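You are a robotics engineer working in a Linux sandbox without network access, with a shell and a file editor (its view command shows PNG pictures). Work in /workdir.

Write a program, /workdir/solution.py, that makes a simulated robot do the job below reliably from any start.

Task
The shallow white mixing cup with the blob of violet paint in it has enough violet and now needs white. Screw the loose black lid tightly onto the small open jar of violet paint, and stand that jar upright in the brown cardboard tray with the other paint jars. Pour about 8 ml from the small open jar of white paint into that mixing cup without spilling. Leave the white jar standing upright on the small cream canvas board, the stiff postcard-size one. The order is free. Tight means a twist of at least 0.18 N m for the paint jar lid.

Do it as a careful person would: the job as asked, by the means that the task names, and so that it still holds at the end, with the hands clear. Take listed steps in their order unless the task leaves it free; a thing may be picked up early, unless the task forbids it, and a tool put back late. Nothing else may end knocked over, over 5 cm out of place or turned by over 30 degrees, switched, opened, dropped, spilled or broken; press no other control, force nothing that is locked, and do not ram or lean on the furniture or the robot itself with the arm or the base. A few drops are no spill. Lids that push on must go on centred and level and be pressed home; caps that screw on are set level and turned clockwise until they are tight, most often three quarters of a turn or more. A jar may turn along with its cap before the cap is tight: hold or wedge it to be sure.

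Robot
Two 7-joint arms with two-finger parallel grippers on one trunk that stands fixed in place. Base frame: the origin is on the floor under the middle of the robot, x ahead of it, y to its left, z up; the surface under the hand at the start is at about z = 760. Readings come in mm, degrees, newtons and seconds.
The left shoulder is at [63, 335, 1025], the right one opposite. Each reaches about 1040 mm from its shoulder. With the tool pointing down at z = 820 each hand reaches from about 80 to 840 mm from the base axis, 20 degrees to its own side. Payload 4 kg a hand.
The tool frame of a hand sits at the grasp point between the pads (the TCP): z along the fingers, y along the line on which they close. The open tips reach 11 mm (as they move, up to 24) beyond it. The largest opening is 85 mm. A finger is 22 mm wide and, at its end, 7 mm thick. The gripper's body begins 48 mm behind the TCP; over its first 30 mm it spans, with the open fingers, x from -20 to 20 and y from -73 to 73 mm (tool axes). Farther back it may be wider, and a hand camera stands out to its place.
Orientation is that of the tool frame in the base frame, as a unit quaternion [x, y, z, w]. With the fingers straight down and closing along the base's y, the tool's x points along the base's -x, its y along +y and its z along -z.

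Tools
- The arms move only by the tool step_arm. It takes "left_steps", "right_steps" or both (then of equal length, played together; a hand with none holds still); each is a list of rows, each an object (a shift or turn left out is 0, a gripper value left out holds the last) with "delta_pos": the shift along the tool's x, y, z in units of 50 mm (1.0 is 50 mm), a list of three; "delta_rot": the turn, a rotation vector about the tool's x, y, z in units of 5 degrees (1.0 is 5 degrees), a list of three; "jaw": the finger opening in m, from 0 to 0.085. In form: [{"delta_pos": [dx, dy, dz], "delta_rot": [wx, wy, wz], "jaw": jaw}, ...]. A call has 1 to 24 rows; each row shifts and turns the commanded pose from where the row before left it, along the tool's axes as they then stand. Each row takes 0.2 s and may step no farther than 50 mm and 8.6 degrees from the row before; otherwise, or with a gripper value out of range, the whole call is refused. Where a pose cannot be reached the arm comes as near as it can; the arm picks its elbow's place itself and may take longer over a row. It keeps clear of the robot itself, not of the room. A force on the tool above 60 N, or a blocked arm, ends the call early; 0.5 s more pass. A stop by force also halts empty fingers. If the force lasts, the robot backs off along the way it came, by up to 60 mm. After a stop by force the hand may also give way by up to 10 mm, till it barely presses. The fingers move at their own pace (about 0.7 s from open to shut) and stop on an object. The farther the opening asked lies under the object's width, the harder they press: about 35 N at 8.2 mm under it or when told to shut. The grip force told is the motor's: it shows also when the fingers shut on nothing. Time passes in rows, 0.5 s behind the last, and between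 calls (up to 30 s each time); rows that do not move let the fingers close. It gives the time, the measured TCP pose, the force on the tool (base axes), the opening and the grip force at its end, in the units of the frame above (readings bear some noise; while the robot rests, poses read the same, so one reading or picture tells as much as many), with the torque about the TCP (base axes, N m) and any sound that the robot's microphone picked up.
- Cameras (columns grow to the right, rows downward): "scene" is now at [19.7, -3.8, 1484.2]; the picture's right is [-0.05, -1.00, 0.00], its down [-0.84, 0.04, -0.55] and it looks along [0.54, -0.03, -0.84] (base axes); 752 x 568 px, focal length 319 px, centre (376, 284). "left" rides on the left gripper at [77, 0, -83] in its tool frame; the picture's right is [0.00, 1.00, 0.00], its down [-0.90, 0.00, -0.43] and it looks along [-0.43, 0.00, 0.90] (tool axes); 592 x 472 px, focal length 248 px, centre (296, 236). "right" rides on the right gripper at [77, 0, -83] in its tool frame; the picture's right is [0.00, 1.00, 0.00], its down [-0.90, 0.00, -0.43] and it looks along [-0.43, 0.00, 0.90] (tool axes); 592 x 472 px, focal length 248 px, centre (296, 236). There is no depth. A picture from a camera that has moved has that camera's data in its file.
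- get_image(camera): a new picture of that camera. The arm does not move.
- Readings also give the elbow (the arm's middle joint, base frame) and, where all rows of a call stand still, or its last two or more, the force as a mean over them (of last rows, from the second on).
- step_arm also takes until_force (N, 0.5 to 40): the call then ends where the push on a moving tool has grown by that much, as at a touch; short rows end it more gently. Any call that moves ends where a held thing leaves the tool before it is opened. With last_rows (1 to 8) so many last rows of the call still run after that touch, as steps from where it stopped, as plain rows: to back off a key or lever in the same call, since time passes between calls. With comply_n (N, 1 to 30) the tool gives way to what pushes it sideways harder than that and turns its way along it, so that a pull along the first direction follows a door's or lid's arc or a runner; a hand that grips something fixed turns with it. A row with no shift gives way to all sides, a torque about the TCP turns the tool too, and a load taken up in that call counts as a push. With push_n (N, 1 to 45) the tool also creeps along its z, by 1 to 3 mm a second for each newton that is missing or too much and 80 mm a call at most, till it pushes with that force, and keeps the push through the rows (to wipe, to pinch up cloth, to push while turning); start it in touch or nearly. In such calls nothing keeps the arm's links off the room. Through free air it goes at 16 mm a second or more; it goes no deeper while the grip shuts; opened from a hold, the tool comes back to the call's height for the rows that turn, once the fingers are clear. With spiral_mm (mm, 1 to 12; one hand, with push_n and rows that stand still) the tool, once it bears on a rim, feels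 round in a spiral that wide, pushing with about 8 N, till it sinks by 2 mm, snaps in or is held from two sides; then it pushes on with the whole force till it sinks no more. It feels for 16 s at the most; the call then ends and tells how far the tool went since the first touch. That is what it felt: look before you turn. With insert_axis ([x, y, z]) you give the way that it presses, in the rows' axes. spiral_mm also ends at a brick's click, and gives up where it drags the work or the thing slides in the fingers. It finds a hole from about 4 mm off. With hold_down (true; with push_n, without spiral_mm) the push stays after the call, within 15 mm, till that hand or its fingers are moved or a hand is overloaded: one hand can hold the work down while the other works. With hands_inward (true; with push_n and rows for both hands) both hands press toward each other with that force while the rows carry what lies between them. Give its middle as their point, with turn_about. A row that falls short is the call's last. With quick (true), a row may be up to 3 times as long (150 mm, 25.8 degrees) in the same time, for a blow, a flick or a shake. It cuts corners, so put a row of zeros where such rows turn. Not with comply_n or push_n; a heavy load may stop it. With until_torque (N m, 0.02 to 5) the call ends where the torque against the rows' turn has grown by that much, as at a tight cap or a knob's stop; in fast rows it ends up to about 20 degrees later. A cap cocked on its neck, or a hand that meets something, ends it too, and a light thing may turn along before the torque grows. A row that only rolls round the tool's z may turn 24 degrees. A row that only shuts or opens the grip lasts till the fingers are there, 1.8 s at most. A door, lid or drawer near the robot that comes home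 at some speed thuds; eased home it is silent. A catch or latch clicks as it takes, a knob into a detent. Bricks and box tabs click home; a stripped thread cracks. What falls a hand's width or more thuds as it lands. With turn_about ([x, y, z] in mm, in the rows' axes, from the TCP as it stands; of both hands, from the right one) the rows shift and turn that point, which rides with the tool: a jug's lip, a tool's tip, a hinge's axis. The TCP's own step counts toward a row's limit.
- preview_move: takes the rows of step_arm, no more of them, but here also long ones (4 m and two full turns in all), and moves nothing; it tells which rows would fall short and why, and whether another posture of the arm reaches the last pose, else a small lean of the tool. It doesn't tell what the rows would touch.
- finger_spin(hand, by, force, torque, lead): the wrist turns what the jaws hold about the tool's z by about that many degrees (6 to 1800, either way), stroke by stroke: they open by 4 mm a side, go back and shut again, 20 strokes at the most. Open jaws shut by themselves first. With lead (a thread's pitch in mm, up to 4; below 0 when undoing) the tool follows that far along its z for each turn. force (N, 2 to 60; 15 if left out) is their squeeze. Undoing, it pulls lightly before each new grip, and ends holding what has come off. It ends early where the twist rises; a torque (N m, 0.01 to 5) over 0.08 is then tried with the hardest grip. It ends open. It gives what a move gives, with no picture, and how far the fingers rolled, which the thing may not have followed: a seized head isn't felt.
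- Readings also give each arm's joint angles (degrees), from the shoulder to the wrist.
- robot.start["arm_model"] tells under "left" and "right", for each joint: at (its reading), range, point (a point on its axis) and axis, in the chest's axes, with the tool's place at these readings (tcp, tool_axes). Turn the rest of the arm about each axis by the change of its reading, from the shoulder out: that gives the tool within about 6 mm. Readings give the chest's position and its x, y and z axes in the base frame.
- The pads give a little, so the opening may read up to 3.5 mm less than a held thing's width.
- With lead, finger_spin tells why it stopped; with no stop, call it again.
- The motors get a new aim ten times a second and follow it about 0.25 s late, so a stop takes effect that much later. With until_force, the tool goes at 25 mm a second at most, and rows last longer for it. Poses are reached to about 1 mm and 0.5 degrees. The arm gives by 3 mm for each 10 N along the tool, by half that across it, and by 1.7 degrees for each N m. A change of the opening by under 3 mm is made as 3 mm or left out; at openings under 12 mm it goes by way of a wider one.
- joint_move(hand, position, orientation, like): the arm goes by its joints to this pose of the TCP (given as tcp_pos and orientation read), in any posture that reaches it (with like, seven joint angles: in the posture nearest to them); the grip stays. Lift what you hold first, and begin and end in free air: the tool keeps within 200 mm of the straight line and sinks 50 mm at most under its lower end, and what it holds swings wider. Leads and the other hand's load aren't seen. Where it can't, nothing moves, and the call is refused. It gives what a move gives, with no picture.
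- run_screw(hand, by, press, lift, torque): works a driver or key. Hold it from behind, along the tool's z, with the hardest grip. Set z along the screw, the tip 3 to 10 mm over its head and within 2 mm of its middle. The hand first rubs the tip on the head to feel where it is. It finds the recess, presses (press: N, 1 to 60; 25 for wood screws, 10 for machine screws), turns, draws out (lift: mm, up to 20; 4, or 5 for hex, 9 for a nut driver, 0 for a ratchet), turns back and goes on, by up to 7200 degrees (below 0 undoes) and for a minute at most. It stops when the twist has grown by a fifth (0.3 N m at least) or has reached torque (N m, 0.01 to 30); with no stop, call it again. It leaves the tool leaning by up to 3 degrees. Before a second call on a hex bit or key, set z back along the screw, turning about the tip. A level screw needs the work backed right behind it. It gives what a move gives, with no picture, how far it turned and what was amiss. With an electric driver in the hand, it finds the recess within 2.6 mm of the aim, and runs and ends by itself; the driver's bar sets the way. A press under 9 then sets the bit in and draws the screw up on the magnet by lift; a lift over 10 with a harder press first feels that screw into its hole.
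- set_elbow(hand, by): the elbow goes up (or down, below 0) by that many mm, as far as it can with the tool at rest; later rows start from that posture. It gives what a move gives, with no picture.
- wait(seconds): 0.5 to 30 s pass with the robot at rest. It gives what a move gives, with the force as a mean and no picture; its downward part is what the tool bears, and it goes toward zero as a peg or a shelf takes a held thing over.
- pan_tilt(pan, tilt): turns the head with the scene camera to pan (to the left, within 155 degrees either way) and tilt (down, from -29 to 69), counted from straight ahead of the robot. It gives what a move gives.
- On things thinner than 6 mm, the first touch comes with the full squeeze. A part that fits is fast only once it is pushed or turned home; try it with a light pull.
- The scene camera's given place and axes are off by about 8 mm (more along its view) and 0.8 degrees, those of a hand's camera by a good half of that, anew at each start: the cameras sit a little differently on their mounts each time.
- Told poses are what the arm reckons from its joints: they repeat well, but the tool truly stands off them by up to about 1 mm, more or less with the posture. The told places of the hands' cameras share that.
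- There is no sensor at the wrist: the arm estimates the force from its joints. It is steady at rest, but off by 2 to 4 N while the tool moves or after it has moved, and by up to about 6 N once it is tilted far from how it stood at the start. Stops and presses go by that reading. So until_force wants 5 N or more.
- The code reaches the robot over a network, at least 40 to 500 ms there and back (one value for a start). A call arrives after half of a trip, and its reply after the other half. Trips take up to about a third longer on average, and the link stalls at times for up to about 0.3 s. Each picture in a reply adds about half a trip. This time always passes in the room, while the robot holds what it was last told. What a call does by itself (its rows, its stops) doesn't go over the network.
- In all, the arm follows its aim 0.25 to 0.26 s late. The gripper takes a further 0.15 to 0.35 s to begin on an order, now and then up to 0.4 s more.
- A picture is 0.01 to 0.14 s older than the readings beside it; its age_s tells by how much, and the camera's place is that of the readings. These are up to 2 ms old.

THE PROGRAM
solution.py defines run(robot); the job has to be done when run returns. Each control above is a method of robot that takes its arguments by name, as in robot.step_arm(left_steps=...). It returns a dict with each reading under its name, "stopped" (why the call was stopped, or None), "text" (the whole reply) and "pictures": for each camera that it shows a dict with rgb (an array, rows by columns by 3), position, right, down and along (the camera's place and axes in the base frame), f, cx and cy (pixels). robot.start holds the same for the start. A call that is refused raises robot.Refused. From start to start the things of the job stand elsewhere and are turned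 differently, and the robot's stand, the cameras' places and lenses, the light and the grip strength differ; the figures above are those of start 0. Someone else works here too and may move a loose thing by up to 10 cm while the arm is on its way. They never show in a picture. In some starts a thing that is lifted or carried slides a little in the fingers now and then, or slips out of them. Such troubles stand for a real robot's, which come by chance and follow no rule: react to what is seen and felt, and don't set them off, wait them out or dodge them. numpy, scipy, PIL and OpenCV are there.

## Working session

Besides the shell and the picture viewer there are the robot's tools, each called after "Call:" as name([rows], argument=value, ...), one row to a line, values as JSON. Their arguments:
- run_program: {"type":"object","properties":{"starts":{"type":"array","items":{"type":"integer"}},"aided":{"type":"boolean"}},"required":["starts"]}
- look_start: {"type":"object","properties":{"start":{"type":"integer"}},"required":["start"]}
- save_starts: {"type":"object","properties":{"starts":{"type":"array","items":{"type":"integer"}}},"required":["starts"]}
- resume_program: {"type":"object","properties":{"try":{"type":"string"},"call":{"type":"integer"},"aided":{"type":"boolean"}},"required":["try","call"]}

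Start 0 reads:
time: 0.0
left_tcp_pos: [505.1, 377.4, 1050.2]
left_orientation: [0.0, 1.0, 0.0, 0.001]
left_ft_force: [0.0, 0.0, 0.0]
left_ft_torque: [0.0, 0.0, 0.0]
left_gripper_width: 85.0
left_gripper_force: 0.1
left_joint angles: [32.8, 26.8, 61.6, 83.6, -23.5, 83.4, -151.2]
left_elbow: [227.9, 232.0, 1398.1]
right_tcp_pos: [448.5, -97.7, 1034.8]
right_orientation: [0.0, 1.0, 0.0, -0.001]
right_ft_force: [0.0, 0.0, 0.0]
right_ft_torque: [0.0, 0.0, 0.0]
right_gripper_width: 85.0
right_gripper_force: 0.1
right_joint angles: [10.3, 23.6, -30.8, 82.3, 12.0, 77.5, 138.4]
right_elbow: [224.0, -307.0, 1411.8]
chest position: [0.1, 0.1, 1024.8]
chest axes: [[1.0, -0.0002, 0.0], [0.0002, 1.0, 0.0], [0.0, 0.0, 1.0]]
head pan, tilt: [-2.9, 56.9]
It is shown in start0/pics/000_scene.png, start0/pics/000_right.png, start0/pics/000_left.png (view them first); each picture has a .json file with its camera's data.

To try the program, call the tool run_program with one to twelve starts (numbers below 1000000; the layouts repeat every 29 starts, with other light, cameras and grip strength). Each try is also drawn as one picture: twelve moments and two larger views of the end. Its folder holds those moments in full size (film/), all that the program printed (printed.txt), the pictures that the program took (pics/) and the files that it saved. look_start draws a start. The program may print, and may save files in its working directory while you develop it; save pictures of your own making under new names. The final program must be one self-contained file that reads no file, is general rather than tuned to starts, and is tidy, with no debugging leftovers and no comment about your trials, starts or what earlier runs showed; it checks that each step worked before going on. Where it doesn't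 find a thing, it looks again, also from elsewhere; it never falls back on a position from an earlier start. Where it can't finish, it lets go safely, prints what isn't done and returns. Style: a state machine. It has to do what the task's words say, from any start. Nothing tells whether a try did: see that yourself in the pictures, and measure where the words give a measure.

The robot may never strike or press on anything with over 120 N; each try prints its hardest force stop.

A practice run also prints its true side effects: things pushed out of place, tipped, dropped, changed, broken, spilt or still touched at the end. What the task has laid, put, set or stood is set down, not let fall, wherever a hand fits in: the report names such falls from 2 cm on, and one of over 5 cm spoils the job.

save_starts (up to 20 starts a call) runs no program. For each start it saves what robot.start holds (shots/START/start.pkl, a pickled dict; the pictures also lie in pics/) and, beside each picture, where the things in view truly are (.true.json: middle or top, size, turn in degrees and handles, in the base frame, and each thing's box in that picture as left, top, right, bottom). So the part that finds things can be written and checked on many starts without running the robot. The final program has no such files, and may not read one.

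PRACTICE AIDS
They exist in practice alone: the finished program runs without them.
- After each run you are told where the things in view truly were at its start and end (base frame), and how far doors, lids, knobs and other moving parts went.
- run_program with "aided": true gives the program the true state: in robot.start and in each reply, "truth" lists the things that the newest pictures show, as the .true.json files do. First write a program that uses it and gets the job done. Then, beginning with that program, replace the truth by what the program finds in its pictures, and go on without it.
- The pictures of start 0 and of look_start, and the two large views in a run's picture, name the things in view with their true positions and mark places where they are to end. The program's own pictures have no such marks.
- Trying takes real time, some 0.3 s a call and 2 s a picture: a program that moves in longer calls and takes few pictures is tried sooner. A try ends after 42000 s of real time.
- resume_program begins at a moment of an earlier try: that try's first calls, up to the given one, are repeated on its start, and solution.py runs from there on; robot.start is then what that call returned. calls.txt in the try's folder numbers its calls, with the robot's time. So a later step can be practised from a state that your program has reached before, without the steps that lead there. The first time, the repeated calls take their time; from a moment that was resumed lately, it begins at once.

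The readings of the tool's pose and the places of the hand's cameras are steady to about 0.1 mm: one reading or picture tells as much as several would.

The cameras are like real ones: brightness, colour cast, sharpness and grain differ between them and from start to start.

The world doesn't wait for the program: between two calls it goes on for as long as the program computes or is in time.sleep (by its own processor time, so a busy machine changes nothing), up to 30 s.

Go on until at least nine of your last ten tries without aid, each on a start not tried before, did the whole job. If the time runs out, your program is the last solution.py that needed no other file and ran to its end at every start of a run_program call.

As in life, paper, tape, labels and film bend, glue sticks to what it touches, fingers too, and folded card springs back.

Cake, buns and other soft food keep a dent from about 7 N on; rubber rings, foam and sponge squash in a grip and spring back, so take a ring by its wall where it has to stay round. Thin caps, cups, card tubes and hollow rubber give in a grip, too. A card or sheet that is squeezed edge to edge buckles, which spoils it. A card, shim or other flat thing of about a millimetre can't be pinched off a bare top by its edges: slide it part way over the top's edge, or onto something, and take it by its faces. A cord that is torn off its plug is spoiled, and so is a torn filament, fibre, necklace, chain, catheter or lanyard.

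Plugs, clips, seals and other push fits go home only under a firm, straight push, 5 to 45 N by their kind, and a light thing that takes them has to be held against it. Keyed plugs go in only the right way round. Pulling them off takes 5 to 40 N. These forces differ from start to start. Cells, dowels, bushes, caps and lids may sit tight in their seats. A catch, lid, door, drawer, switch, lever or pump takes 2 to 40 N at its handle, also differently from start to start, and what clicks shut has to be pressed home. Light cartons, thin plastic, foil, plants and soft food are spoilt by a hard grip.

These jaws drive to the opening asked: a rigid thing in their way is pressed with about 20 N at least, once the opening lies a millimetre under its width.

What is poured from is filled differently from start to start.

```bash
cd /workdir; ls -laR . | head -50; cat start0/pics/*.json; python3 -c "import sys; print(sys.version)"; nproc; free -g
```

```text
.:
total 16
drwxr-xr-x  4 agent agent 4096 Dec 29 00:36 .
drwxr-xr-x 22 root  root  4096 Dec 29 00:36 ..
drwxr-xr-x  2 agent agent 4096 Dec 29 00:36 pics
drwxr-xr-x  3 agent agent 4096 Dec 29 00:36 start0

./pics:
total 8
drwxr-xr-x 2 agent agent 4096 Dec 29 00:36 .
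drwxr-xr-x 4 agent agent 4096 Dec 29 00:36 ..

./start0:
total 12
drwxr-xr-x 3 agent agent 4096 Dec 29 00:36 .
drwxr-xr-x 4 agent agent 4096 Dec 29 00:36 ..
drwxr-xr-x 2 agent agent 4096 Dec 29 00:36 pics

./start0/pics:
total 1276
drwxr-xr-x 2 agent agent   4096 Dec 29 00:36 .
drwxr-xr-x 3 agent agent   4096 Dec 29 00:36 ..
-rw-r--r-- 1 agent agent    193 Jan  1  1970 000_left.json
-rw-r--r-- 1 agent agent 354278 Jan  1  1970 000_left.png
-rw-r--r-- 1 agent agent    194 Jan  1  1970 000_right.json
-rw-r--r-- 1 agent agent 339189 Jan  1  1970 000_right.png
-rw-r--r-- 1 agent agent    192 Jan  1  1970 000_scene.json
-rw-r--r-- 1 agent agent 587870 Jan  1  1970 000_scene.png
{"position": [429.1, 377.9, 1133.6], "right": [-0.0001, 1.0, 0.0003], "down": [0.9026, 0.0001, 0.4303], "along": [0.4303, 0.0002, -0.9026], "f": 247.9, "cx": 296.0, "cy": 236.0, "age_s": 0.109}{"position": [371.7, -97.0, 1118.4], "right": [0.0011, 1.0, -0.0002], "down": [0.9041, -0.001, 0.4274], "along": [0.4274, -0.0006, -0.9041], "f": 247.9, "cx": 296.0, "cy": 236.0, "age_s": 0.114}{"position": [19.7, -3.8, 1484.2], "right": [-0.0501, -0.9987, 0.0], "down": [-0.837, 0.042, -0.5456], "along": [0.5449, -0.0274, -0.838], "f": 319.0, "cx": 376.0, "cy": 284.0, "age_s": 0.088}3.13.15 (main, Aug  5 2026, 12:25:43) [GCC 15.3.0]
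2
               total        used        free      shared  buff/cache   available
Mem:               3           0           3           0           0           3
Swap:              0           0           0
```

View /workdir/start0/pics/000_scene.png

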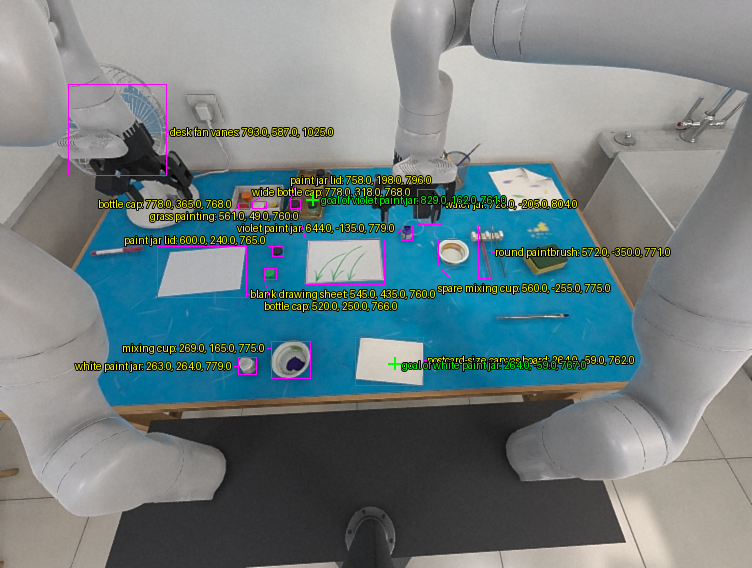

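View /workdir/start0/pics/000_right.png

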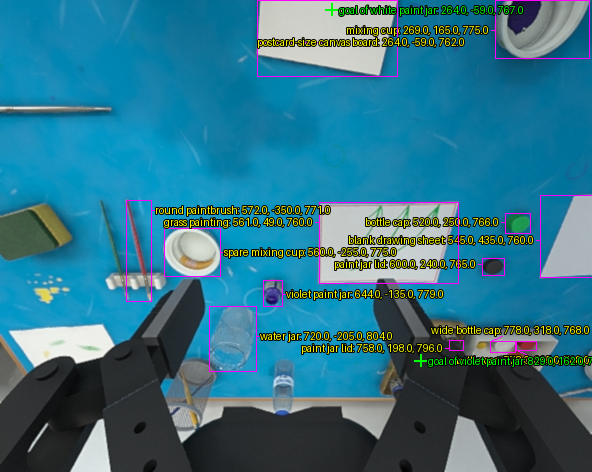

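View /workdir/start0/pics/000_left.png

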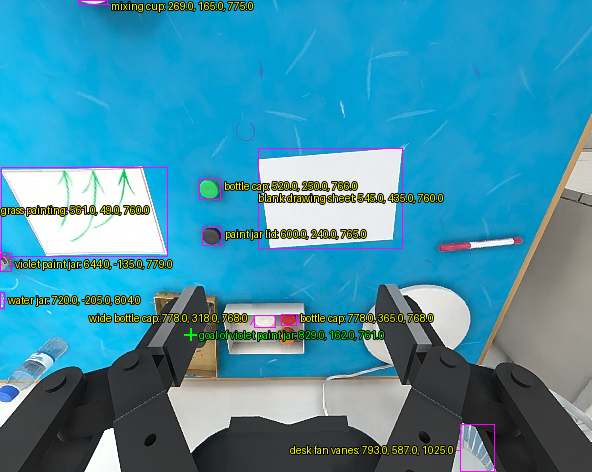

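Call:
save_starts(starts=[0,1,2,3,4,5,6,7,8,9,10,11,12,13,14,15,16,17,18,19])

```text
shots/0: start.pkl, pics/000_scene.true.json, pics/000_right.true.json, pics/000_left.true.json
shots/1: start.pkl, pics/000_scene.true.json, pics/000_right.true.json, pics/000_left.true.json
shots/2: start.pkl, pics/000_scene.true.json, pics/000_right.true.json, pics/000_left.true.json
shots/3: start.pkl, pics/000_scene.true.json, pics/000_right.true.json, pics/000_left.true.json
shots/4: start.pkl, pics/000_scene.true.json, pics/000_right.true.json, pics/000_left.true.json
shots/5: start.pkl, pics/000_scene.true.json, pics/000_right.true.json, pics/000_left.true.json
shots/6: start.pkl, pics/000_scene.true.json, pics/000_right.true.json, pics/000_left.true.json
shots/7: start.pkl, pics/000_scene.true.json, pics/000_right.true.json, pics/000_left.true.json
shots/8: start.pkl, pics/000_scene.true.json, pics/000_right.true.json, pics/000_left.true.json
shots/9: start.pkl, pics/000_scene.true.json, pics/000_right.true.json, pics/000_left.true.json
shots/10: start.pkl, pics/000_scene.true.json, pics/000_right.true.json, pics/000_left.true.json
shots/11: start.pkl, pics/000_scene.true.json, pics/000_right.true.json, pics/000_left.true.json
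shots/12: start.pkl, pics/000_scene.true.json, pics/000_right.true.json, pics/000_left.true.json
shots/13: start.pkl, pics/000_scene.true.json, pics/000_right.true.json, pics/000_left.true.json
shots/14: start.pkl, pics/000_scene.true.json, pics/000_right.true.json, pics/000_left.true.json
shots/15: start.pkl, pics/000_scene.true.json, pics/000_right.true.json, pics/000_left.true.json
shots/16: start.pkl, pics/000_scene.true.json, pics/000_right.true.json, pics/000_left.true.json
shots/17: start.pkl, pics/000_scene.true.json, pics/000_right.true.json, pics/000_left.true.json
shots/18: start.pkl, pics/000_scene.true.json, pics/000_right.true.json, pics/000_left.true.json
shots/19: start.pkl, pics/000_scene.true.json, pics/000_right.true.json, pics/000_left.true.json
```

```bash
cd /workdir; ls -la shots/0 shots/0/pics; for c in scene right left; do echo == $c; cat shots/0/pics/000_$c.true.json; echo; done; python3 -c "
import pickle
d=pickle.load(open('shots/0/start.pkl','rb'))
for k,v in d.items():
    if k=='pictures':
        for c,p in v.items(): print(c,{a:(b if a!='rgb' else b.shape) for a,b in p.items()})
    else: print(k,':',v)
"
```

```text
shots/0:
total 2908
drwxr-xr-x  3 agent agent    4096 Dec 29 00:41 .
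drwxr-xr-x 22 agent agent    4096 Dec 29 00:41 ..
drwxr-xr-x  2 agent agent    4096 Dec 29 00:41 pics
-rw-r--r--  1 agent agent 2962703 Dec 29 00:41 start.pkl

shots/0/pics:
total 1292
drwxr-xr-x 2 agent agent   4096 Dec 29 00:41 .
drwxr-xr-x 3 agent agent   4096 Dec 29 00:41 ..
-rw-r--r-- 1 agent agent    193 Jan  1  1970 000_left.json
-rw-r--r-- 1 agent agent 355560 Jan  1  1970 000_left.png
-rw-r--r-- 1 agent agent   2921 Jan  1  1970 000_left.true.json
-rw-r--r-- 1 agent agent    194 Jan  1  1970 000_right.json
-rw-r--r-- 1 agent agent 334165 Jan  1  1970 000_right.png
-rw-r--r-- 1 agent agent   3016 Jan  1  1970 000_right.true.json
-rw-r--r-- 1 agent agent    192 Jan  1  1970 000_scene.json
-rw-r--r-- 1 agent agent 595358 Jan  1  1970 000_scene.png
-rw-r--r-- 1 agent agent   3078 Jan  1  1970 000_scene.true.json
== scene
{"time_s": 0.0, "things": [{"name": "violet paint jar", "centre": [644.0, -135.0, 779.0], "size": [31.0, 31.0, 38.0], "yaw": 71.0, "tilt": 0, "foot_top_z": [760.0, 798.0], "box": [401, 225, 412, 240]}, {"name": "paint tray", "top": [829.0, 162.0, 761.0], "size": [207.0, 102.0], "yaw": -7.0}, {"name": "white paint jar", "centre": [263.0, 264.0, 779.0], "size": [31.0, 31.0, 38.0], "yaw": 4.0, "tilt": 0, "foot_top_z": [760.0, 798.0], "box": [238, 357, 256, 374]}, {"name": "mixing cup", "centre": [269.0, 165.0, 775.0], "size": [85.0, 85.0, 30.0], "yaw": 144.0, "tilt": 0, "foot_top_z": [760.0, 790.0], "box": [271, 341, 310, 378]}, {"name": "postcard-size canvas board", "centre": [264.0, -59.0, 762.0], "size": [150.0, 100.0, 4.0], "yaw": -98.0, "tilt": 0, "foot_top_z": [760.0, 764.0], "box": [355, 337, 423, 385]}, {"name": "blank drawing sheet", "centre": [545.0, 435.0, 760.0], "corners": [[626.0, 335.0, 760.0], [612.0, 545.0, 760.0], [464.0, 534.0, 760.0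], [479.0, 325.0, 760.0]], "top_z": 760.0, "own_corners": [[464.0, 534.0, 760.0], [479.0, 325.0, 760.0], [626.0, 335.0, 760.0], [612.0, 545.0, 760.0]], "lies_open": 1.0, "box": [157, 246, 246, 297]}, {"name": "bottle cap", "centre": [520.0, 250.0, 766.0], "size": [28.0, 28.0, 13.0], "yaw": -90.0, "tilt": 0, "foot_top_z": [760.0, 773.0], "box": [264, 268, 276, 279]}, {"name": "spare mixing cup", "centre": [560.0, -255.0, 775.0], "size": [85.0, 85.0, 30.0], "yaw": -50.0, "tilt": 0, "foot_top_z": [760.0, 790.0], "box": [438, 239, 469, 265]}, {"name": "paint jar lid", "centre": [600.0, 240.0, 765.0], "size": [29.0, 29.0, 10.0], "yaw": -90.0, "tilt": 0, "foot_top_z": [760.0, 770.0], "box": [272, 246, 283, 256]}, {"name": "grass painting", "centre": [561.0, 49.0, 760.0], "corners": [[638.0, -55.0, 760.0], [637.0, 155.0, 760.0], [487.0, 153.0, 760.0], [490.0, -58.0, 760.0]], "top_z": 760.0, "own_corners": [[487.0, 153.0, 760.0], [490.0, -58.0, 760.0], [638.0, -55.0, 760.0], [637.0, 155.0, 760.0]], "lies_open": 1.0, "box": [305, 239, 384, 284]}, {"name": "desk fan vanes", "centre": [793.0, 587.0, 1025.0], "moves": "turns", "axis": [0.47, 0.88, 0.0], "pivot": [805.0, 611.0, 1025.0], "now": 0.0, "shut_open": [0.0, 180.0], "box": [68, 84, 166, 175]}, {"name": "water jar", "centre": [720.0, -205.0, 804.0], "size": [68.0, 68.0, 88.0], "yaw": -90.0, "tilt": 0, "foot_top_z": [760.0, 848.0], "box": [417, 189, 441, 224]}, {"name": "round paintbrush", "centre": [572.0, -350.0, 771.0], "size": [180.0, 6.0, 6.0], "yaw": 0.0, "tilt": 6, "foot_top_z": [759.0, 782.0], "box": [478, 225, 491, 278]}, {"name": "bottle cap", "centre": [778.0, 365.0, 768.0], "size": [30.0, 30.0, 12.0], "yaw": -90.0, "tilt": 0, "foot_top_z": [762.0, 774.0], "box": [238, 203, 249, 209]}, {"name": "wide bottle cap", "centre":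 [778.0, 318.0, 768.0], "size": [40.0, 40.0, 12.0], "yaw": -50.0, "tilt": 0, "foot_top_z": [762.0, 774.0], "box": [252, 201, 266, 208]}, {"name": "paint jar lid", "centre": [758.0, 198.0, 796.0], "size": [29.0, 29.0, 10.0], "yaw": 5.0, "tilt": 0, "foot_top_z": [791.0, 801.0], "box": [290, 199, 300, 208]}]}
== right
{"time_s": 0.0, "things": [{"name": "violet paint jar", "centre": [644.0, -135.0, 779.0], "size": [31.0, 31.0, 38.0], "yaw": 71.0, "tilt": 0, "foot_top_z": [760.0, 798.0], "box": [263, 280, 282, 306]}, {"name": "paint tray", "top": [829.0, 162.0, 761.0], "size": [207.0, 102.0], "yaw": -7.0}, {"name": "white paint jar", "centre": [263.0, 264.0, 779.0], "size": [31.0, 31.0, 38.0], "yaw": 4.0, "tilt": 0, "foot_top_z": [760.0, 798.0]}, {"name": "mixing cup", "centre": [269.0, 165.0, 775.0], "size": [85.0, 85.0, 30.0], "yaw": 144.0, "tilt": 0, "foot_top_z": [760.0, 790.0], "box": [495, 0, 589, 58]}, {"name": "postcard-size canvas board", "centre": [264.0, -59.0, 762.0], "size": [150.0, 100.0, 4.0], "yaw": -98.0, "tilt": 0, "foot_top_z": [760.0, 764.0], "box": [257, 0, 397, 76]}, {"name": "blank drawing sheet", "centre": [545.0, 435.0, 760.0], "corners": [[626.0, 335.0, 760.0], [612.0, 545.0, 760.0], [464.0, 534.0, 760.0], [479.0, 325.0, 760.0]], "top_z": 760.0, "own_corners": [[464.0, 534.0, 760.0], [479.0, 325.0, 760.0], [626.0, 335.0, 760.0], [612.0, 545.0, 760.0]], "lies_open": 1.0, "box": [540, 195, 592, 277]}, {"name": "bottle cap", "centre": [520.0, 250.0, 766.0], "size": [28.0, 28.0, 13.0], "yaw": -90.0, "tilt": 0, "foot_top_z": [760.0, 773.0], "box": [505, 213, 530, 233]}, {"name": "spare mixing cup", "centre": [560.0, -255.0, 775.0], "size": [85.0, 85.0, 30.0], "yaw": -50.0, "tilt": 0, "foot_top_z": [760.0, 790.0], "box": [164, 228, 220, 276]}, {"name": "paint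 jar lid", "centre": [600.0, 240.0, 765.0], "size": [29.0, 29.0, 10.0], "yaw": -90.0, "tilt": 0, "foot_top_z": [760.0, 770.0], "box": [482, 258, 504, 275]}, {"name": "grass painting", "centre": [561.0, 49.0, 760.0], "corners": [[638.0, -55.0, 760.0], [637.0, 155.0, 760.0], [487.0, 153.0, 760.0], [490.0, -58.0, 760.0]], "top_z": 760.0, "own_corners": [[487.0, 153.0, 760.0], [490.0, -58.0, 760.0], [638.0, -55.0, 760.0], [637.0, 155.0, 760.0]], "lies_open": 1.0, "box": [319, 202, 458, 283]}, {"name": "desk fan vanes", "centre": [793.0, 587.0, 1025.0], "moves": "turns", "axis": [0.47, 0.88, 0.0], "pivot": [805.0, 611.0, 1025.0], "now": 0.0, "shut_open": [0.0, 180.0]}, {"name": "water jar", "centre": [720.0, -205.0, 804.0], "size": [68.0, 68.0, 88.0], "yaw": -90.0, "tilt": 0, "foot_top_z": [760.0, 848.0], "box": [209, 306, 256, 371]}, {"name": "round paintbrush", "centre": [572.0, -350.0, 771.0], "size": [180.0, 6.0, 6.0], "yaw": 0.0, "tilt": 6, "foot_top_z": [759.0, 782.0], "box": [126, 200, 151, 301]}, {"name": "bottle cap", "centre": [778.0, 365.0, 768.0], "size": [30.0, 30.0, 12.0], "yaw": -90.0, "tilt": 0, "foot_top_z": [762.0, 774.0], "box": [516, 341, 536, 350]}, {"name": "wide bottle cap", "centre": [778.0, 318.0, 768.0], "size": [40.0, 40.0, 12.0], "yaw": -50.0, "tilt": 0, "foot_top_z": [762.0, 774.0], "box": [490, 341, 515, 352]}, {"name": "paint jar lid", "centre": [758.0, 198.0, 796.0], "size": [29.0, 29.0, 10.0], "yaw": 5.0, "tilt": 0, "foot_top_z": [791.0, 801.0], "box": [449, 340, 463, 350]}]}
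== left
{"time_s": 0.0, "things": [{"name": "violet paint jar", "centre": [644.0, -135.0, 779.0], "size": [31.0, 31.0, 38.0], "yaw": 71.0, "tilt": 0, "foot_top_z": [760.0, 798.0], "box": [0, 253, 11, 271]}, {"name": "paint tray", "top": [829.0, 162.0, 761.0], "size": [207.0, 102.0], "yaw": -7.0}, {"name": "white paint jar", "centre": [263.0, 264.0, 779.0], "size": [31.0, 31.0, 38.0], "yaw": 4.0, "tilt": 0, "foot_top_z": [760.0, 798.0]}, {"name": "mixing cup", "centre": [269.0, 165.0, 775.0], "size": [85.0, 85.0, 30.0], "yaw": 144.0, "tilt": 0, "foot_top_z": [760.0, 790.0], "box": [78, 0, 107, 4]}, {"name": "postcard-size canvas board", "centre": [264.0, -59.0, 762.0], "size": [150.0, 100.0, 4.0], "yaw": -98.0, "tilt": 0, "foot_top_z": [760.0, 764.0]}, {"name": "blank drawing sheet", "centre": [545.0, 435.0, 760.0], "corners": [[626.0, 335.0, 760.0], [612.0, 545.0, 760.0], [464.0, 534.0, 760.0], [479.0, 325.0, 760.0]], "top_z": 760.0, "own_corners": [[464.0, 534.0, 760.0], [479.0, 325.0, 760.0], [626.0, 335.0, 760.0], [612.0, 545.0, 760.0]], "lies_open": 1.0, "box": [258, 148, 402, 248]}, {"name": "bottle cap", "centre": [520.0, 250.0, 766.0], "size": [28.0, 28.0, 13.0], "yaw": -90.0, "tilt": 0, "foot_top_z": [760.0, 773.0], "box": [199, 179, 220, 199]}, {"name": "spare mixing cup", "centre": [560.0, -255.0, 775.0], "size": [85.0, 85.0, 30.0], "yaw": -50.0, "tilt": 0, "foot_top_z": [760.0, 790.0]}, {"name": "paint jar lid", "centre": [600.0, 240.0, 765.0], "size": [29.0, 29.0, 10.0], "yaw": -90.0, "tilt": 0, "foot_top_z": [760.0, 770.0], "box": [202, 227, 221, 245]}, {"name": "grass painting", "centre": [561.0, 49.0, 760.0], "corners": [[638.0, -55.0, 760.0], [637.0, 155.0, 760.0], [487.0, 153.0, 760.0], [490.0, -58.0, 760.0]], "top_z": 760.0, "own_corners": [[487.0, 153.0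, 760.0], [490.0, -58.0, 760.0], [638.0, -55.0, 760.0], [637.0, 155.0, 760.0]], "lies_open": 1.0, "box": [1, 167, 167, 256]}, {"name": "desk fan vanes", "centre": [793.0, 587.0, 1025.0], "moves": "turns", "axis": [0.47, 0.88, 0.0], "pivot": [805.0, 611.0, 1025.0], "now": 0.0, "shut_open": [0.0, 180.0], "box": [460, 424, 494, 471]}, {"name": "water jar", "centre": [720.0, -205.0, 804.0], "size": [68.0, 68.0, 88.0], "yaw": -90.0, "tilt": 0, "foot_top_z": [760.0, 848.0], "box": [0, 292, 4, 308]}, {"name": "round paintbrush", "centre": [572.0, -350.0, 771.0], "size": [180.0, 6.0, 6.0], "yaw": 0.0, "tilt": 6, "foot_top_z": [759.0, 782.0]}, {"name": "bottle cap", "centre": [778.0, 365.0, 768.0], "size": [30.0, 30.0, 12.0], "yaw": -90.0, "tilt": 0, "foot_top_z": [762.0, 774.0], "box": [281, 314, 296, 325]}, {"name": "wide bottle cap", "centre": [778.0, 318.0, 768.0], "size": [40.0, 40.0, 12.0], "yaw": -50.0, "tilt": 0, "foot_top_z": [762.0, 774.0], "box": [254, 315, 275, 327]}, {"name": "paint jar lid", "centre": [758.0, 198.0, 796.0], "size": [29.0, 29.0, 10.0], "yaw": 5.0, "tilt": 0, "foot_top_z": [791.0, 801.0]}]}
stopped : None
text : time: 0.0
left_tcp_pos: [505.1, 377.4, 1050.2]
left_orientation: [0.0, 1.0, 0.0, 0.001]
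left_ft_force: [0.0, 0.0, 0.0]
left_ft_torque: [0.0, 0.0, 0.0]
left_gripper_width: 85.0
left_gripper_force: 0.1
left_joint angles: [32.8, 26.8, 61.6, 83.6, -23.5, 83.4, -151.2]
left_elbow: [227.9, 232.0, 1398.1]
right_tcp_pos: [448.5, -97.7, 1034.8]
right_orientation: [0.0, 1.0, 0.0, -0.001]
right_ft_force: [0.0, 0.0, 0.0]
right_ft_torque: [0.0, 0.0, 0.0]
right_gripper_width: 85.0
right_gripper_force: 0.1
right_joint angles: [10.3, 23.6, -30.8, 82.3, 12.0, 77.5, 138.4]
right_elbow: [224.0, -307.0, 1411.8]
chest position: [0.1, 0.1, 1024.8]
chest axes: [[1.0, -0.0002, 0.0], [0.0002, 1.0, 0.0], [0.0, 0.0, 1.0]]
head pan, tilt: [-2.9, 56.9]
time : 0.0
left_tcp_pos : [505.1, 377.4, 1050.2]
left_orientation : [0.0, 1.0, 0.0, 0.001]
left_ft_force : [0.0, 0.0, 0.0]
left_ft_torque : [0.0, 0.0, 0.0]
left_gripper_width : 85.0
left_gripper_force : 0.1
left_joint angles : [32.8, 26.8, 61.6, 83.6, -23.5, 83.4, -151.2]
left_elbow : [227.9, 232.0, 1398.1]
right_tcp_pos : [448.5, -97.7, 1034.8]
right_orientation : [0.0, 1.0, 0.0, -0.001]
right_ft_force : [0.0, 0.0, 0.0]
right_ft_torque : [0.0, 0.0, 0.0]
right_gripper_width : 85.0
right_gripper_force : 0.1
right_joint angles : [10.3, 23.6, -30.8, 82.3, 12.0, 77.5, 138.4]
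right_elbow : [224.0, -307.0, 1411.8]
chest position : [0.1, 0.1, 1024.8]
chest axes : [[1.0, -0.0002, 0.0], [0.0002, 1.0, 0.0], [0.0, 0.0, 1.0]]
head pan, tilt : [-2.9, 56.9]
scene {'position': array([  19.7,   -3.8, 1484.2]), 'right': array([-0.0501, -0.9987,  0.    ]), 'down': array([-0.837 ,  0.042 , -0.5456]), 'along': array([ 0.5449, -0.0274, -0.838 ]), 'f': 319.0, 'cx': 376.0, 'cy': 284.0, 'age_s': 0.088, 'rgb': (568, 752, 3)}
right {'position': array([ 371.7,  -97. , 1118.4]), 'right': array([ 1.1e-03,  1.0e+00, -2.0e-04]), 'down': array([ 0.9041, -0.001 ,  0.4274]), 'along': array([ 4.274e-01, -6.000e-04, -9.041e-01]), 'f': 247.9, 'cx': 296.0, 'cy': 236.0, 'age_s': 0.114, 'rgb': (472, 592, 3)}
left {'position': array([ 429.1,  377.9, 1133.6]), 'right': array([-1.e-04,  1.e+00,  3.e-04]), 'down': array([9.026e-01, 1.000e-04, 4.303e-01]), 'along': array([ 4.303e-01,  2.000e-04, -9.026e-01]), 'f': 247.9, 'cx': 296.0, 'cy': 236.0, 'age_s': 0.109, 'rgb': (472, 592, 3)}
arm_model : {'left': {'at': [32.75, 26.8, 61.61, 83.6, -23.52, 83.41, -151.16], 'range': [[-175.0, 175.0], [-126.0, 126.0], [-175.0, 175.0], [2.0, 145.0], [-175.0, 175.0], [-117.0, 117.0], [-175.0, 175.0]], 'point': [[60.0, 330.0, -128.4], [62.9, 334.5, 0.0], [146.1, 288.6, 187.8], [228.5, 232.0, 373.0], [412.4, 326.8, 346.9], [504.6, 377.4, 334.8], [504.9, 377.4, 167.4]], 'axis': [[0.0, 0.0, -1.0], [0.541, 0.841, 0.0], [0.3791, -0.2439, 0.8926], [-0.4031, 0.8247, 0.3966], [0.87, 0.4799, -0.1136], [-0.483, 0.8756, 0.0002], [0.001, 0.0008, -1.0]], 'slides': [False, False, False, False, False, False, False], 'tcp': [505.0, 377.5, 25.3], 'tool_axes': [[-1.0, -0.0007, -0.001], [-0.0007, 1.0, 0.0008], [0.001, 0.0008, -1.0]]}, 'right': {'at': [10.3, 23.61, -30.78, 82.29, 12.02, 77.48, 138.4], 'range': [[-175.0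, 175.0], [-126.0, 126.0], [-175.0, 175.0], [2.0, 145.0], [-175.0, 175.0], [-117.0, 117.0], [-175.0, 175.0]], 'point': [[60.0, -330.0, -128.4], [61.0, -335.3, 0.0], [145.0, -326.5, 192.8], [224.0, -306.6, 386.8], [372.2, -166.7, 342.7], [449.4, -97.9, 319.6], [448.9, -97.7, 152.1]], 'axis': [[0.0, 0.0, 1.0], [-0.1787, 0.9839, 0.0], [-0.3941, -0.0716, -0.9163], [-0.6149, 0.7615, 0.205], [-0.7298, -0.648, 0.2181], [-0.6637, 0.748, 0.0017], [0.0021, -0.0004, 1.0]], 'slides': [False, False, False, False, False, False, False], 'tcp': [448.6, -97.6, 10.1], 'tool_axes': [[-1.0, 0.0003, 0.0021], [0.0003, 1.0, 0.0004], [-0.0021, 0.0004, -1.0]]}}
```

Call:
save_starts(starts=[20,21,22,23,24,25,26,27,28,29,30,31])

```text
shots/20: start.pkl, pics/000_scene.true.json, pics/000_right.true.json, pics/000_left.true.json
shots/21: start.pkl, pics/000_scene.true.json, pics/000_right.true.json, pics/000_left.true.json
shots/22: start.pkl, pics/000_scene.true.json, pics/000_right.true.json, pics/000_left.true.json
shots/23: start.pkl, pics/000_scene.true.json, pics/000_right.true.json, pics/000_left.true.json
shots/24: start.pkl, pics/000_scene.true.json, pics/000_right.true.json, pics/000_left.true.json
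shots/25: start.pkl, pics/000_scene.true.json, pics/000_right.true.json, pics/000_left.true.json
shots/26: start.pkl, pics/000_scene.true.json, pics/000_right.true.json, pics/000_left.true.json
shots/27: start.pkl, pics/000_scene.true.json, pics/000_right.true.json, pics/000_left.true.json
shots/28: start.pkl, pics/000_scene.true.json, pics/000_right.true.json, pics/000_left.true.json
shots/29: start.pkl, pics/000_scene.true.json, pics/000_right.true.json, pics/000_left.true.json
shots/30: start.pkl, pics/000_scene.true.json, pics/000_right.true.json, pics/000_left.true.json
shots/31: start.pkl, pics/000_scene.true.json, pics/000_right.true.json, pics/000_left.true.json
```

```bash
cd /workdir; mkdir -p dev; cat > dev/tab.py <<'E'
import json,pickle
for s in range(32):
    t=json.load(open(f'shots/{s}/pics/000_scene.true.json'))['things']
    d=pickle.load(open(f'shots/{s}/start.pkl','rb'))
    o=[]
    for n in ['violet paint jar','paint jar lid','paint tray','white paint jar','mixing cup','postcard-size canvas board']:
        for x in t:
            if x['name']==n:
                p=x.get('centre',x.get('top'))
                o.append(f"{n[:6]} {p[0]:.0f},{p[1]:.0f},{p[2]:.0f}"+(f" y{x['yaw']:.0f}" if n[:6] in('paint ','postca') and 'lid' not in n else ''))
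    print(s,' | '.join(o))
    print('    ',[round(v) for v in d['left_tcp_pos']],[round(v) for v in d['right_tcp_pos']],d['head pan, tilt'],d['chest position'],d['pictures']['scene']['f'],d['pictures']['left']['f'])
names={}
for s in range(32):
    t=json.load(open(f'shots/{s}/pics/000_scene.true.json'))['things']
    for x in t: names.setdefault(x['name'],set()).add(tuple(x.get('size',[])))
for k,v in names.items(): print(k,v)
E
python3 dev/tab.py
```

```text
0 violet 644,-135,779 | paint  600,240,765 | paint  758,198,796 | paint  829,162,761 y-7 | white  263,264,779 | mixing 269,165,775 | postca 264,-59,762 y-98
     [505, 377, 1050] [448, -98, 1035] [-2.9, 56.9] [0.1, 0.1, 1024.8] 319.0 247.9
1 violet 654,82,779 | paint  650,190,765 | paint  768,102,796 | paint  738,57,796 | white  476,-131,779 | mixing 482,20,775 | postca 311,11,762 y138
     [470, 273, 1057] [438, -140, 1122] [-12.1, 50.7] [0.1, 0.0, 1024.7] 304.9 247.9
2 violet 453,170,779 | paint  600,190,765 | paint  847,-37,761 y-7 | white  222,227,779 | mixing 351,-42,775 | postca 263,-174,762 y-18
     [418, 191, 1079] [434, -154, 1116] [-15.8, 64.4] [0.1, -0.1, 1024.9] 365.1 247.9
3 violet 545,-82,779 | paint  650,240,765 | paint  848,46,761 y-76 | white  252,295,779 | mixing 286,-118,775 | postca 389,85,762 y-110
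     [397, 232, 1105] [437, -144, 1063] [11.9, 63.6] [-0.1, 0.0, 1024.8] 305.2 247.9
4 violet 594,-3,779 | paint  650,140,765 | paint  852,-15,796 | paint  923,22,761 y8 | white  270,160,779 | mixing 373,39,775 | postca 352,-97,762 y89
     [423, 177, 1118] [515, -173, 1045] [-18.1, 54.7] [0.1, -0.1, 1024.7] 323.6 247.9
5 violet 499,-175,779 | paint  600,190,765 | paint  756,131,796 | paint  756,81,796 | paint  783,56,761 y-90 | white  279,186,779 | mixing 416,71,775 | postca 295,-213,762 y154
     [476, 261, 1028] [430, -162, 1117] [7.0, 51.7] [0.0, 0.0, 1024.8] 323.4 247.9
6 violet 456,106,779 | paint  600,140,765 | paint  769,-32,796 | paint  845,-57,761 y-38 | white  424,185,779 | mixing 268,-96,775 | postca 389,-293,762 y-6
     [430, 166, 1091] [432, -159, 1061] [-11.4, 60.7] [-0.0, 0.1, 1024.9] 346.5 247.9
7 violet 485,-162,779 | paint  600,190,765 | paint  810,42,761 y-87 | white  345,96,779 | mixing 309,-57,775 | postca 322,-244,762 y72
     [423, 179, 1106] [430, -160, 1112] [-8.8, 50.7] [-0.1, 0.1, 1025.0] 285.4 247.9
8 violet 612,-227,779 | paint  600,140,765 | paint  686,-154,796 | paint  740,-4,796 | paint  686,-104,796 | paint  740,-54,796 | paint  713,-79,761 y90 | white  409,173,779 | mixing 435,28,775 | postca 356,-327,762 y-102
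     [444, 121, 1066] [410, -207, 1102] [-24.3, 62.2] [0.1, 0.0, 1025.0] 379.8 247.9
9 violet 709,-163,779 | paint  650,190,765 | paint  929,55,761 y-21 | white  367,274,779 | mixing 300,84,775 | postca 422,-231,762 y133
     [418, 191, 1088] [328, -553, 1083] [6.8, 51.0] [0.1, -0.0, 1024.8] 341.2 247.9
10 violet 596,4,779 | paint  650,240,765 | paint  895,47,761 y84 | white  366,223,779 | mixing 401,8,775 | postca 300,-287,762 y98
     [471, 271, 1056] [442, -125, 1106] [-6.5, 55.4] [0.0, -0.0, 1024.5] 311.0 247.9
11 violet 698,141,779 | paint  650,190,765 | paint  924,59,761 y-132 | white  469,325,779 | mixing 278,-106,775 | postca 296,-234,762 y-177
     [477, 260, 1060] [501, -210, 1059] [-11.0, 61.8] [-0.2, -0.1, 1024.6] 317.5 247.9
12 violet 648,-114,779 | paint  600,190,765 | paint  871,-7,761 y29 | white  412,50,779 | mixing 430,212,775 | postca 255,-186,762 y52
     [407, 214, 1100] [414, -200, 1076] [3.3, 57.3] [-0.0, 0.1, 1024.6] 367.2 247.9
13 violet 497,95,779 | paint  600,190,765 | paint  819,33,761 y-15 | white  363,304,779 | mixing 320,201,775 | postca 250,-24,762 y-6
     [425, 409, 1095] [374, -37, 1113] [15.6, 60.4] [0.0, -0.1, 1024.7] 315.1 247.9
14 violet 494,83,779 | paint  600,190,765 | white  461,-65,779 | mixing 271,143,775 | postca 342,-167,762 y21
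     [492, 232, 1038] [495, -225, 1066] [1.7, 51.2] [-0.0, -0.1, 1024.7] 327.5 247.9
15 violet 686,-167,779 | paint  600,190,765 | paint  731,71,796 | paint  779,84,796 | paint  810,64,761 y-166 | white  443,159,779 | mixing 438,-267,775 | postca 241,-41,762 y-161
     [436, 145, 1051] [307, -577, 1068] [6.6, 54.3] [-0.0, 0.0, 1024.9] 330.6 247.9
16 violet 519,-169,779 | paint  600,140,765 | paint  859,-94,761 y-163 | white  264,149,779 | mixing 245,11,775 | postca 281,-324,762 y77
     [516, 170, 1036] [468, -277, 1031] [-22.4, 55.8] [-0.1, -0.2, 1024.7] 327.5 247.9
17 violet 485,-132,779 | paint  600,240,765 | paint  845,30,761 y-144 | white  331,271,779 | mixing 426,46,775 | postca 340,-151,762 y-3
     [418, 192, 1096] [434, -150, 1099] [13.2, 59.9] [-0.1, 0.2, 1024.8] 340.8 247.9
18 violet 523,101,779 | paint  650,140,765 | paint  860,14,761 y74 | white  405,186,779 | mixing 367,-38,775 | postca 416,-198,762 y-15
     [418, 190, 1109] [422, -183, 1093] [-4.1, 52.5] [0.1, -0.0, 1024.7] 340.6 247.9
19 violet 559,-83,779 | paint  600,190,765 | paint  743,50,796 | paint  791,-14,761 y-73 | white  288,176,779 | mixing 416,-116,775 | postca 268,-152,762 y-110
     [495, 224, 1059] [429, -166, 1078] [2.0, 61.2] [-0.1, -0.3, 1024.6] 364.2 247.9
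20 violet 549,-92,779 | paint  600,190,765 | paint  706,24,796 | paint  779,-9,761 y175 | white  368,14,779 | mixing 287,58,775 | postca 239,-186,762 y121
     [482, 250, 1073] [407, -213, 1090] [-17.8, 62.1] [-0.0, -0.1, 1024.8] 374.6 247.9
21 violet 478,-183,779 | paint  600,140,765 | paint  764,-54,796 | paint  730,-11,796 | white  426,104,779 | mixing 299,31,775 | postca 314,-327,762 y-77
     [432, 156, 1094] [488, -240, 1031] [-9.3, 56.7] [-0.2, 0.0, 1024.9] 382.6 247.9
22 violet 645,69,779 | paint  925,-2,761 y-160 | white  434,188,779 | mixing 504,-34,775 | postca 737,-220,762 y171
     [421, 186, 1111] [442, -126, 1065] [-10.2, 54.2] [-0.0, 0.1, 1024.9] 371.4 247.9
23 violet 725,-63,779 | paint  650,190,765 | paint  821,138,796 | paint  850,64,761 y-89 | white  394,-20,779 | mixing 366,111,775 | postca 350,-288,762 y-170
     [527, 262, 1026] [419, -190, 1110] [-1.0, 52.7] [0.1, 0.0, 1025.0] 331.1 247.9
24 violet 522,-82,779 | paint  650,190,765 | white  265,83,779 | mixing 405,24,775 | postca 361,-125,762 y95
     [498, 219, 1035] [422, -183, 1098] [-11.5, 58.4] [0.0, 0.2, 1024.7] 325.0 247.9
25 violet 801,-174,779 | paint  650,140,765 | paint  798,-33,796 | white  465,172,779 | mixing 304,51,775 | postca 393,-134,762 y19
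     [416, 198, 1128] [484, -248, 1026] [-0.4, 50.8] [0.0, 0.1, 1024.8] 305.3 247.9
26 violet 682,157,779 | paint  600,240,765 | paint  842,79,761 y-76 | white  453,71,779 | mixing 386,248,775 | postca 232,-215,762 y82
     [536, 384, 1030] [450, -94, 1068] [-9.0, 56.9] [-0.0, 0.0, 1024.8] 352.0 247.9
27 violet 685,-53,779 | paint  600,190,765 | paint  737,138,796 | paint  804,95,761 y167 | white  533,244,779 | mixing 318,-63,775 | postca 351,-224,762 y-52
     [472, 270, 1035] [441, -132, 1116] [-11.2, 48.1] [0.1, -0.1, 1024.8] 285.1 247.9
28 violet 554,-61,779 | paint  650,240,765 | paint  827,114,796 | paint  831,34,761 y113 | white  508,282,779 | mixing 336,128,775 | postca 308,-294,762 y-89
     [488, 240, 1026] [444, -116, 1057] [-13.5, 61.2] [0.1, -0.0, 1024.7] 298.8 247.9
29 violet 644,-135,779 | paint  600,240,765 | paint  829,162,761 y-7 | white  263,264,779 | mixing 269,165,775 | postca 264,-59,762 y-98
     [379, 261, 1124] [446, -111, 1071] [12.6, 57.8] [-0.1, -0.0, 1024.8] 341.7 247.9
30 violet 654,82,779 | paint  650,190,765 | paint  738,57,796 | paint  816,39,761 y-33 | white  476,-131,779 | mixing 482,20,775 | postca 311,11,762 y138
     [416, 196, 1131] [440, -135, 1060] [-19.0, 54.0] [0.1, 0.2, 1024.8] 300.0 247.9
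31 violet 453,170,779 | paint  600,190,765 | paint  847,-37,761 y-7 | white  222,227,779 | mixing 351,-42,775 | postca 263,-174,762 y-18
     [494, 228, 1046] [438, -138, 1063] [0.8, 57.1] [-0.0, -0.0, 1024.8] 363.9 247.9
violet paint jar {(31.0, 31.0, 38.0)}
paint tray {(207.0, 102.0)}
white paint jar {(31.0, 31.0, 38.0)}
mixing cup {(85.0, 85.0, 30.0)}
postcard-size canvas board {(150.0, 100.0, 4.0)}
blank drawing sheet {()}
bottle cap {(28.0, 28.0, 13.0), (30.0, 30.0, 12.0)}
spare mixing cup {(85.0, 85.0, 30.0)}
paint jar lid {(29.0, 29.0, 10.0)}
grass painting {()}
desk fan vanes {()}
water jar {(68.0, 68.0, 88.0)}
round paintbrush {(180.0, 6.0, 6.0)}
wide bottle cap {(40.0, 40.0, 12.0)}
pen drawer {()}
black paint jar {(31.0, 31.0, 38.0)}
green paint jar {(31.0, 31.0, 38.0)}
wide flat paintbrush {(187.0, 9.0, 8.0)}
fine liner brush {(177.0, 5.0, 5.0)}
brush rest {(90.0, 22.0, 21.0)}
spare paint drawer {()}
water bottle cap {(28.0, 28.0, 13.0)}
small bottle cap {(20.0, 20.0, 14.0)}
blue paint jar {(31.0, 31.0, 38.0)}
sponge {()}
pen cap {(13.0, 11.0, 33.0)}
cap tub {(150.0, 105.0, 30.0)}
desk fan speed dial {()}
```

```bash
cd /workdir; cat > dev/mont.py <<'E'
import sys,cv2,numpy as np
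def mont(ims,cols,out,sc=1.0,labels=None):
    ims=[cv2.resize(i,None,fx=sc,fy=sc,interpolation=cv2.INTER_AREA if sc<1 else cv2.INTER_CUBIC) if sc!=1 else i.copy() for i in ims]
    h=max(i.shape[0] for i in ims); w=max(i.shape[1] for i in ims)
    rows=(len(ims)+cols-1)//cols
    M=np.zeros((rows*h,cols*w,3),np.uint8)
    for k,i in enumerate(ims):
        if labels: cv2.putText(i,str(labels[k]),(3,14),cv2.FONT_HERSHEY_SIMPLEX,0.5,(0,0,255),1)
        M[k//cols*h:k//cols*h+i.shape[0],k%cols*w:k%cols*w+i.shape[1]]=i
    cv2.imwrite(out,M)
if __name__=='__main__':
    out,cols,sc=sys.argv[1],int(sys.argv[2]),float(sys.argv[3])
    mont([cv2.imread(f) for f in sys.argv[4:]],cols,out,sc,[f[-22:] for f in sys.argv[4:]])
E
python3 -c "
import sys; sys.path.insert(0,'dev')
from mont import *
for k in range(3):
    S=list(range(k*10,k*10+10))
    mont([cv2.imread(f'shots/{s}/pics/000_scene.png')[110:450,20:730] for s in S],2,f'dev/m{k}.png',1,S)
"
```

```text
(no output)
```

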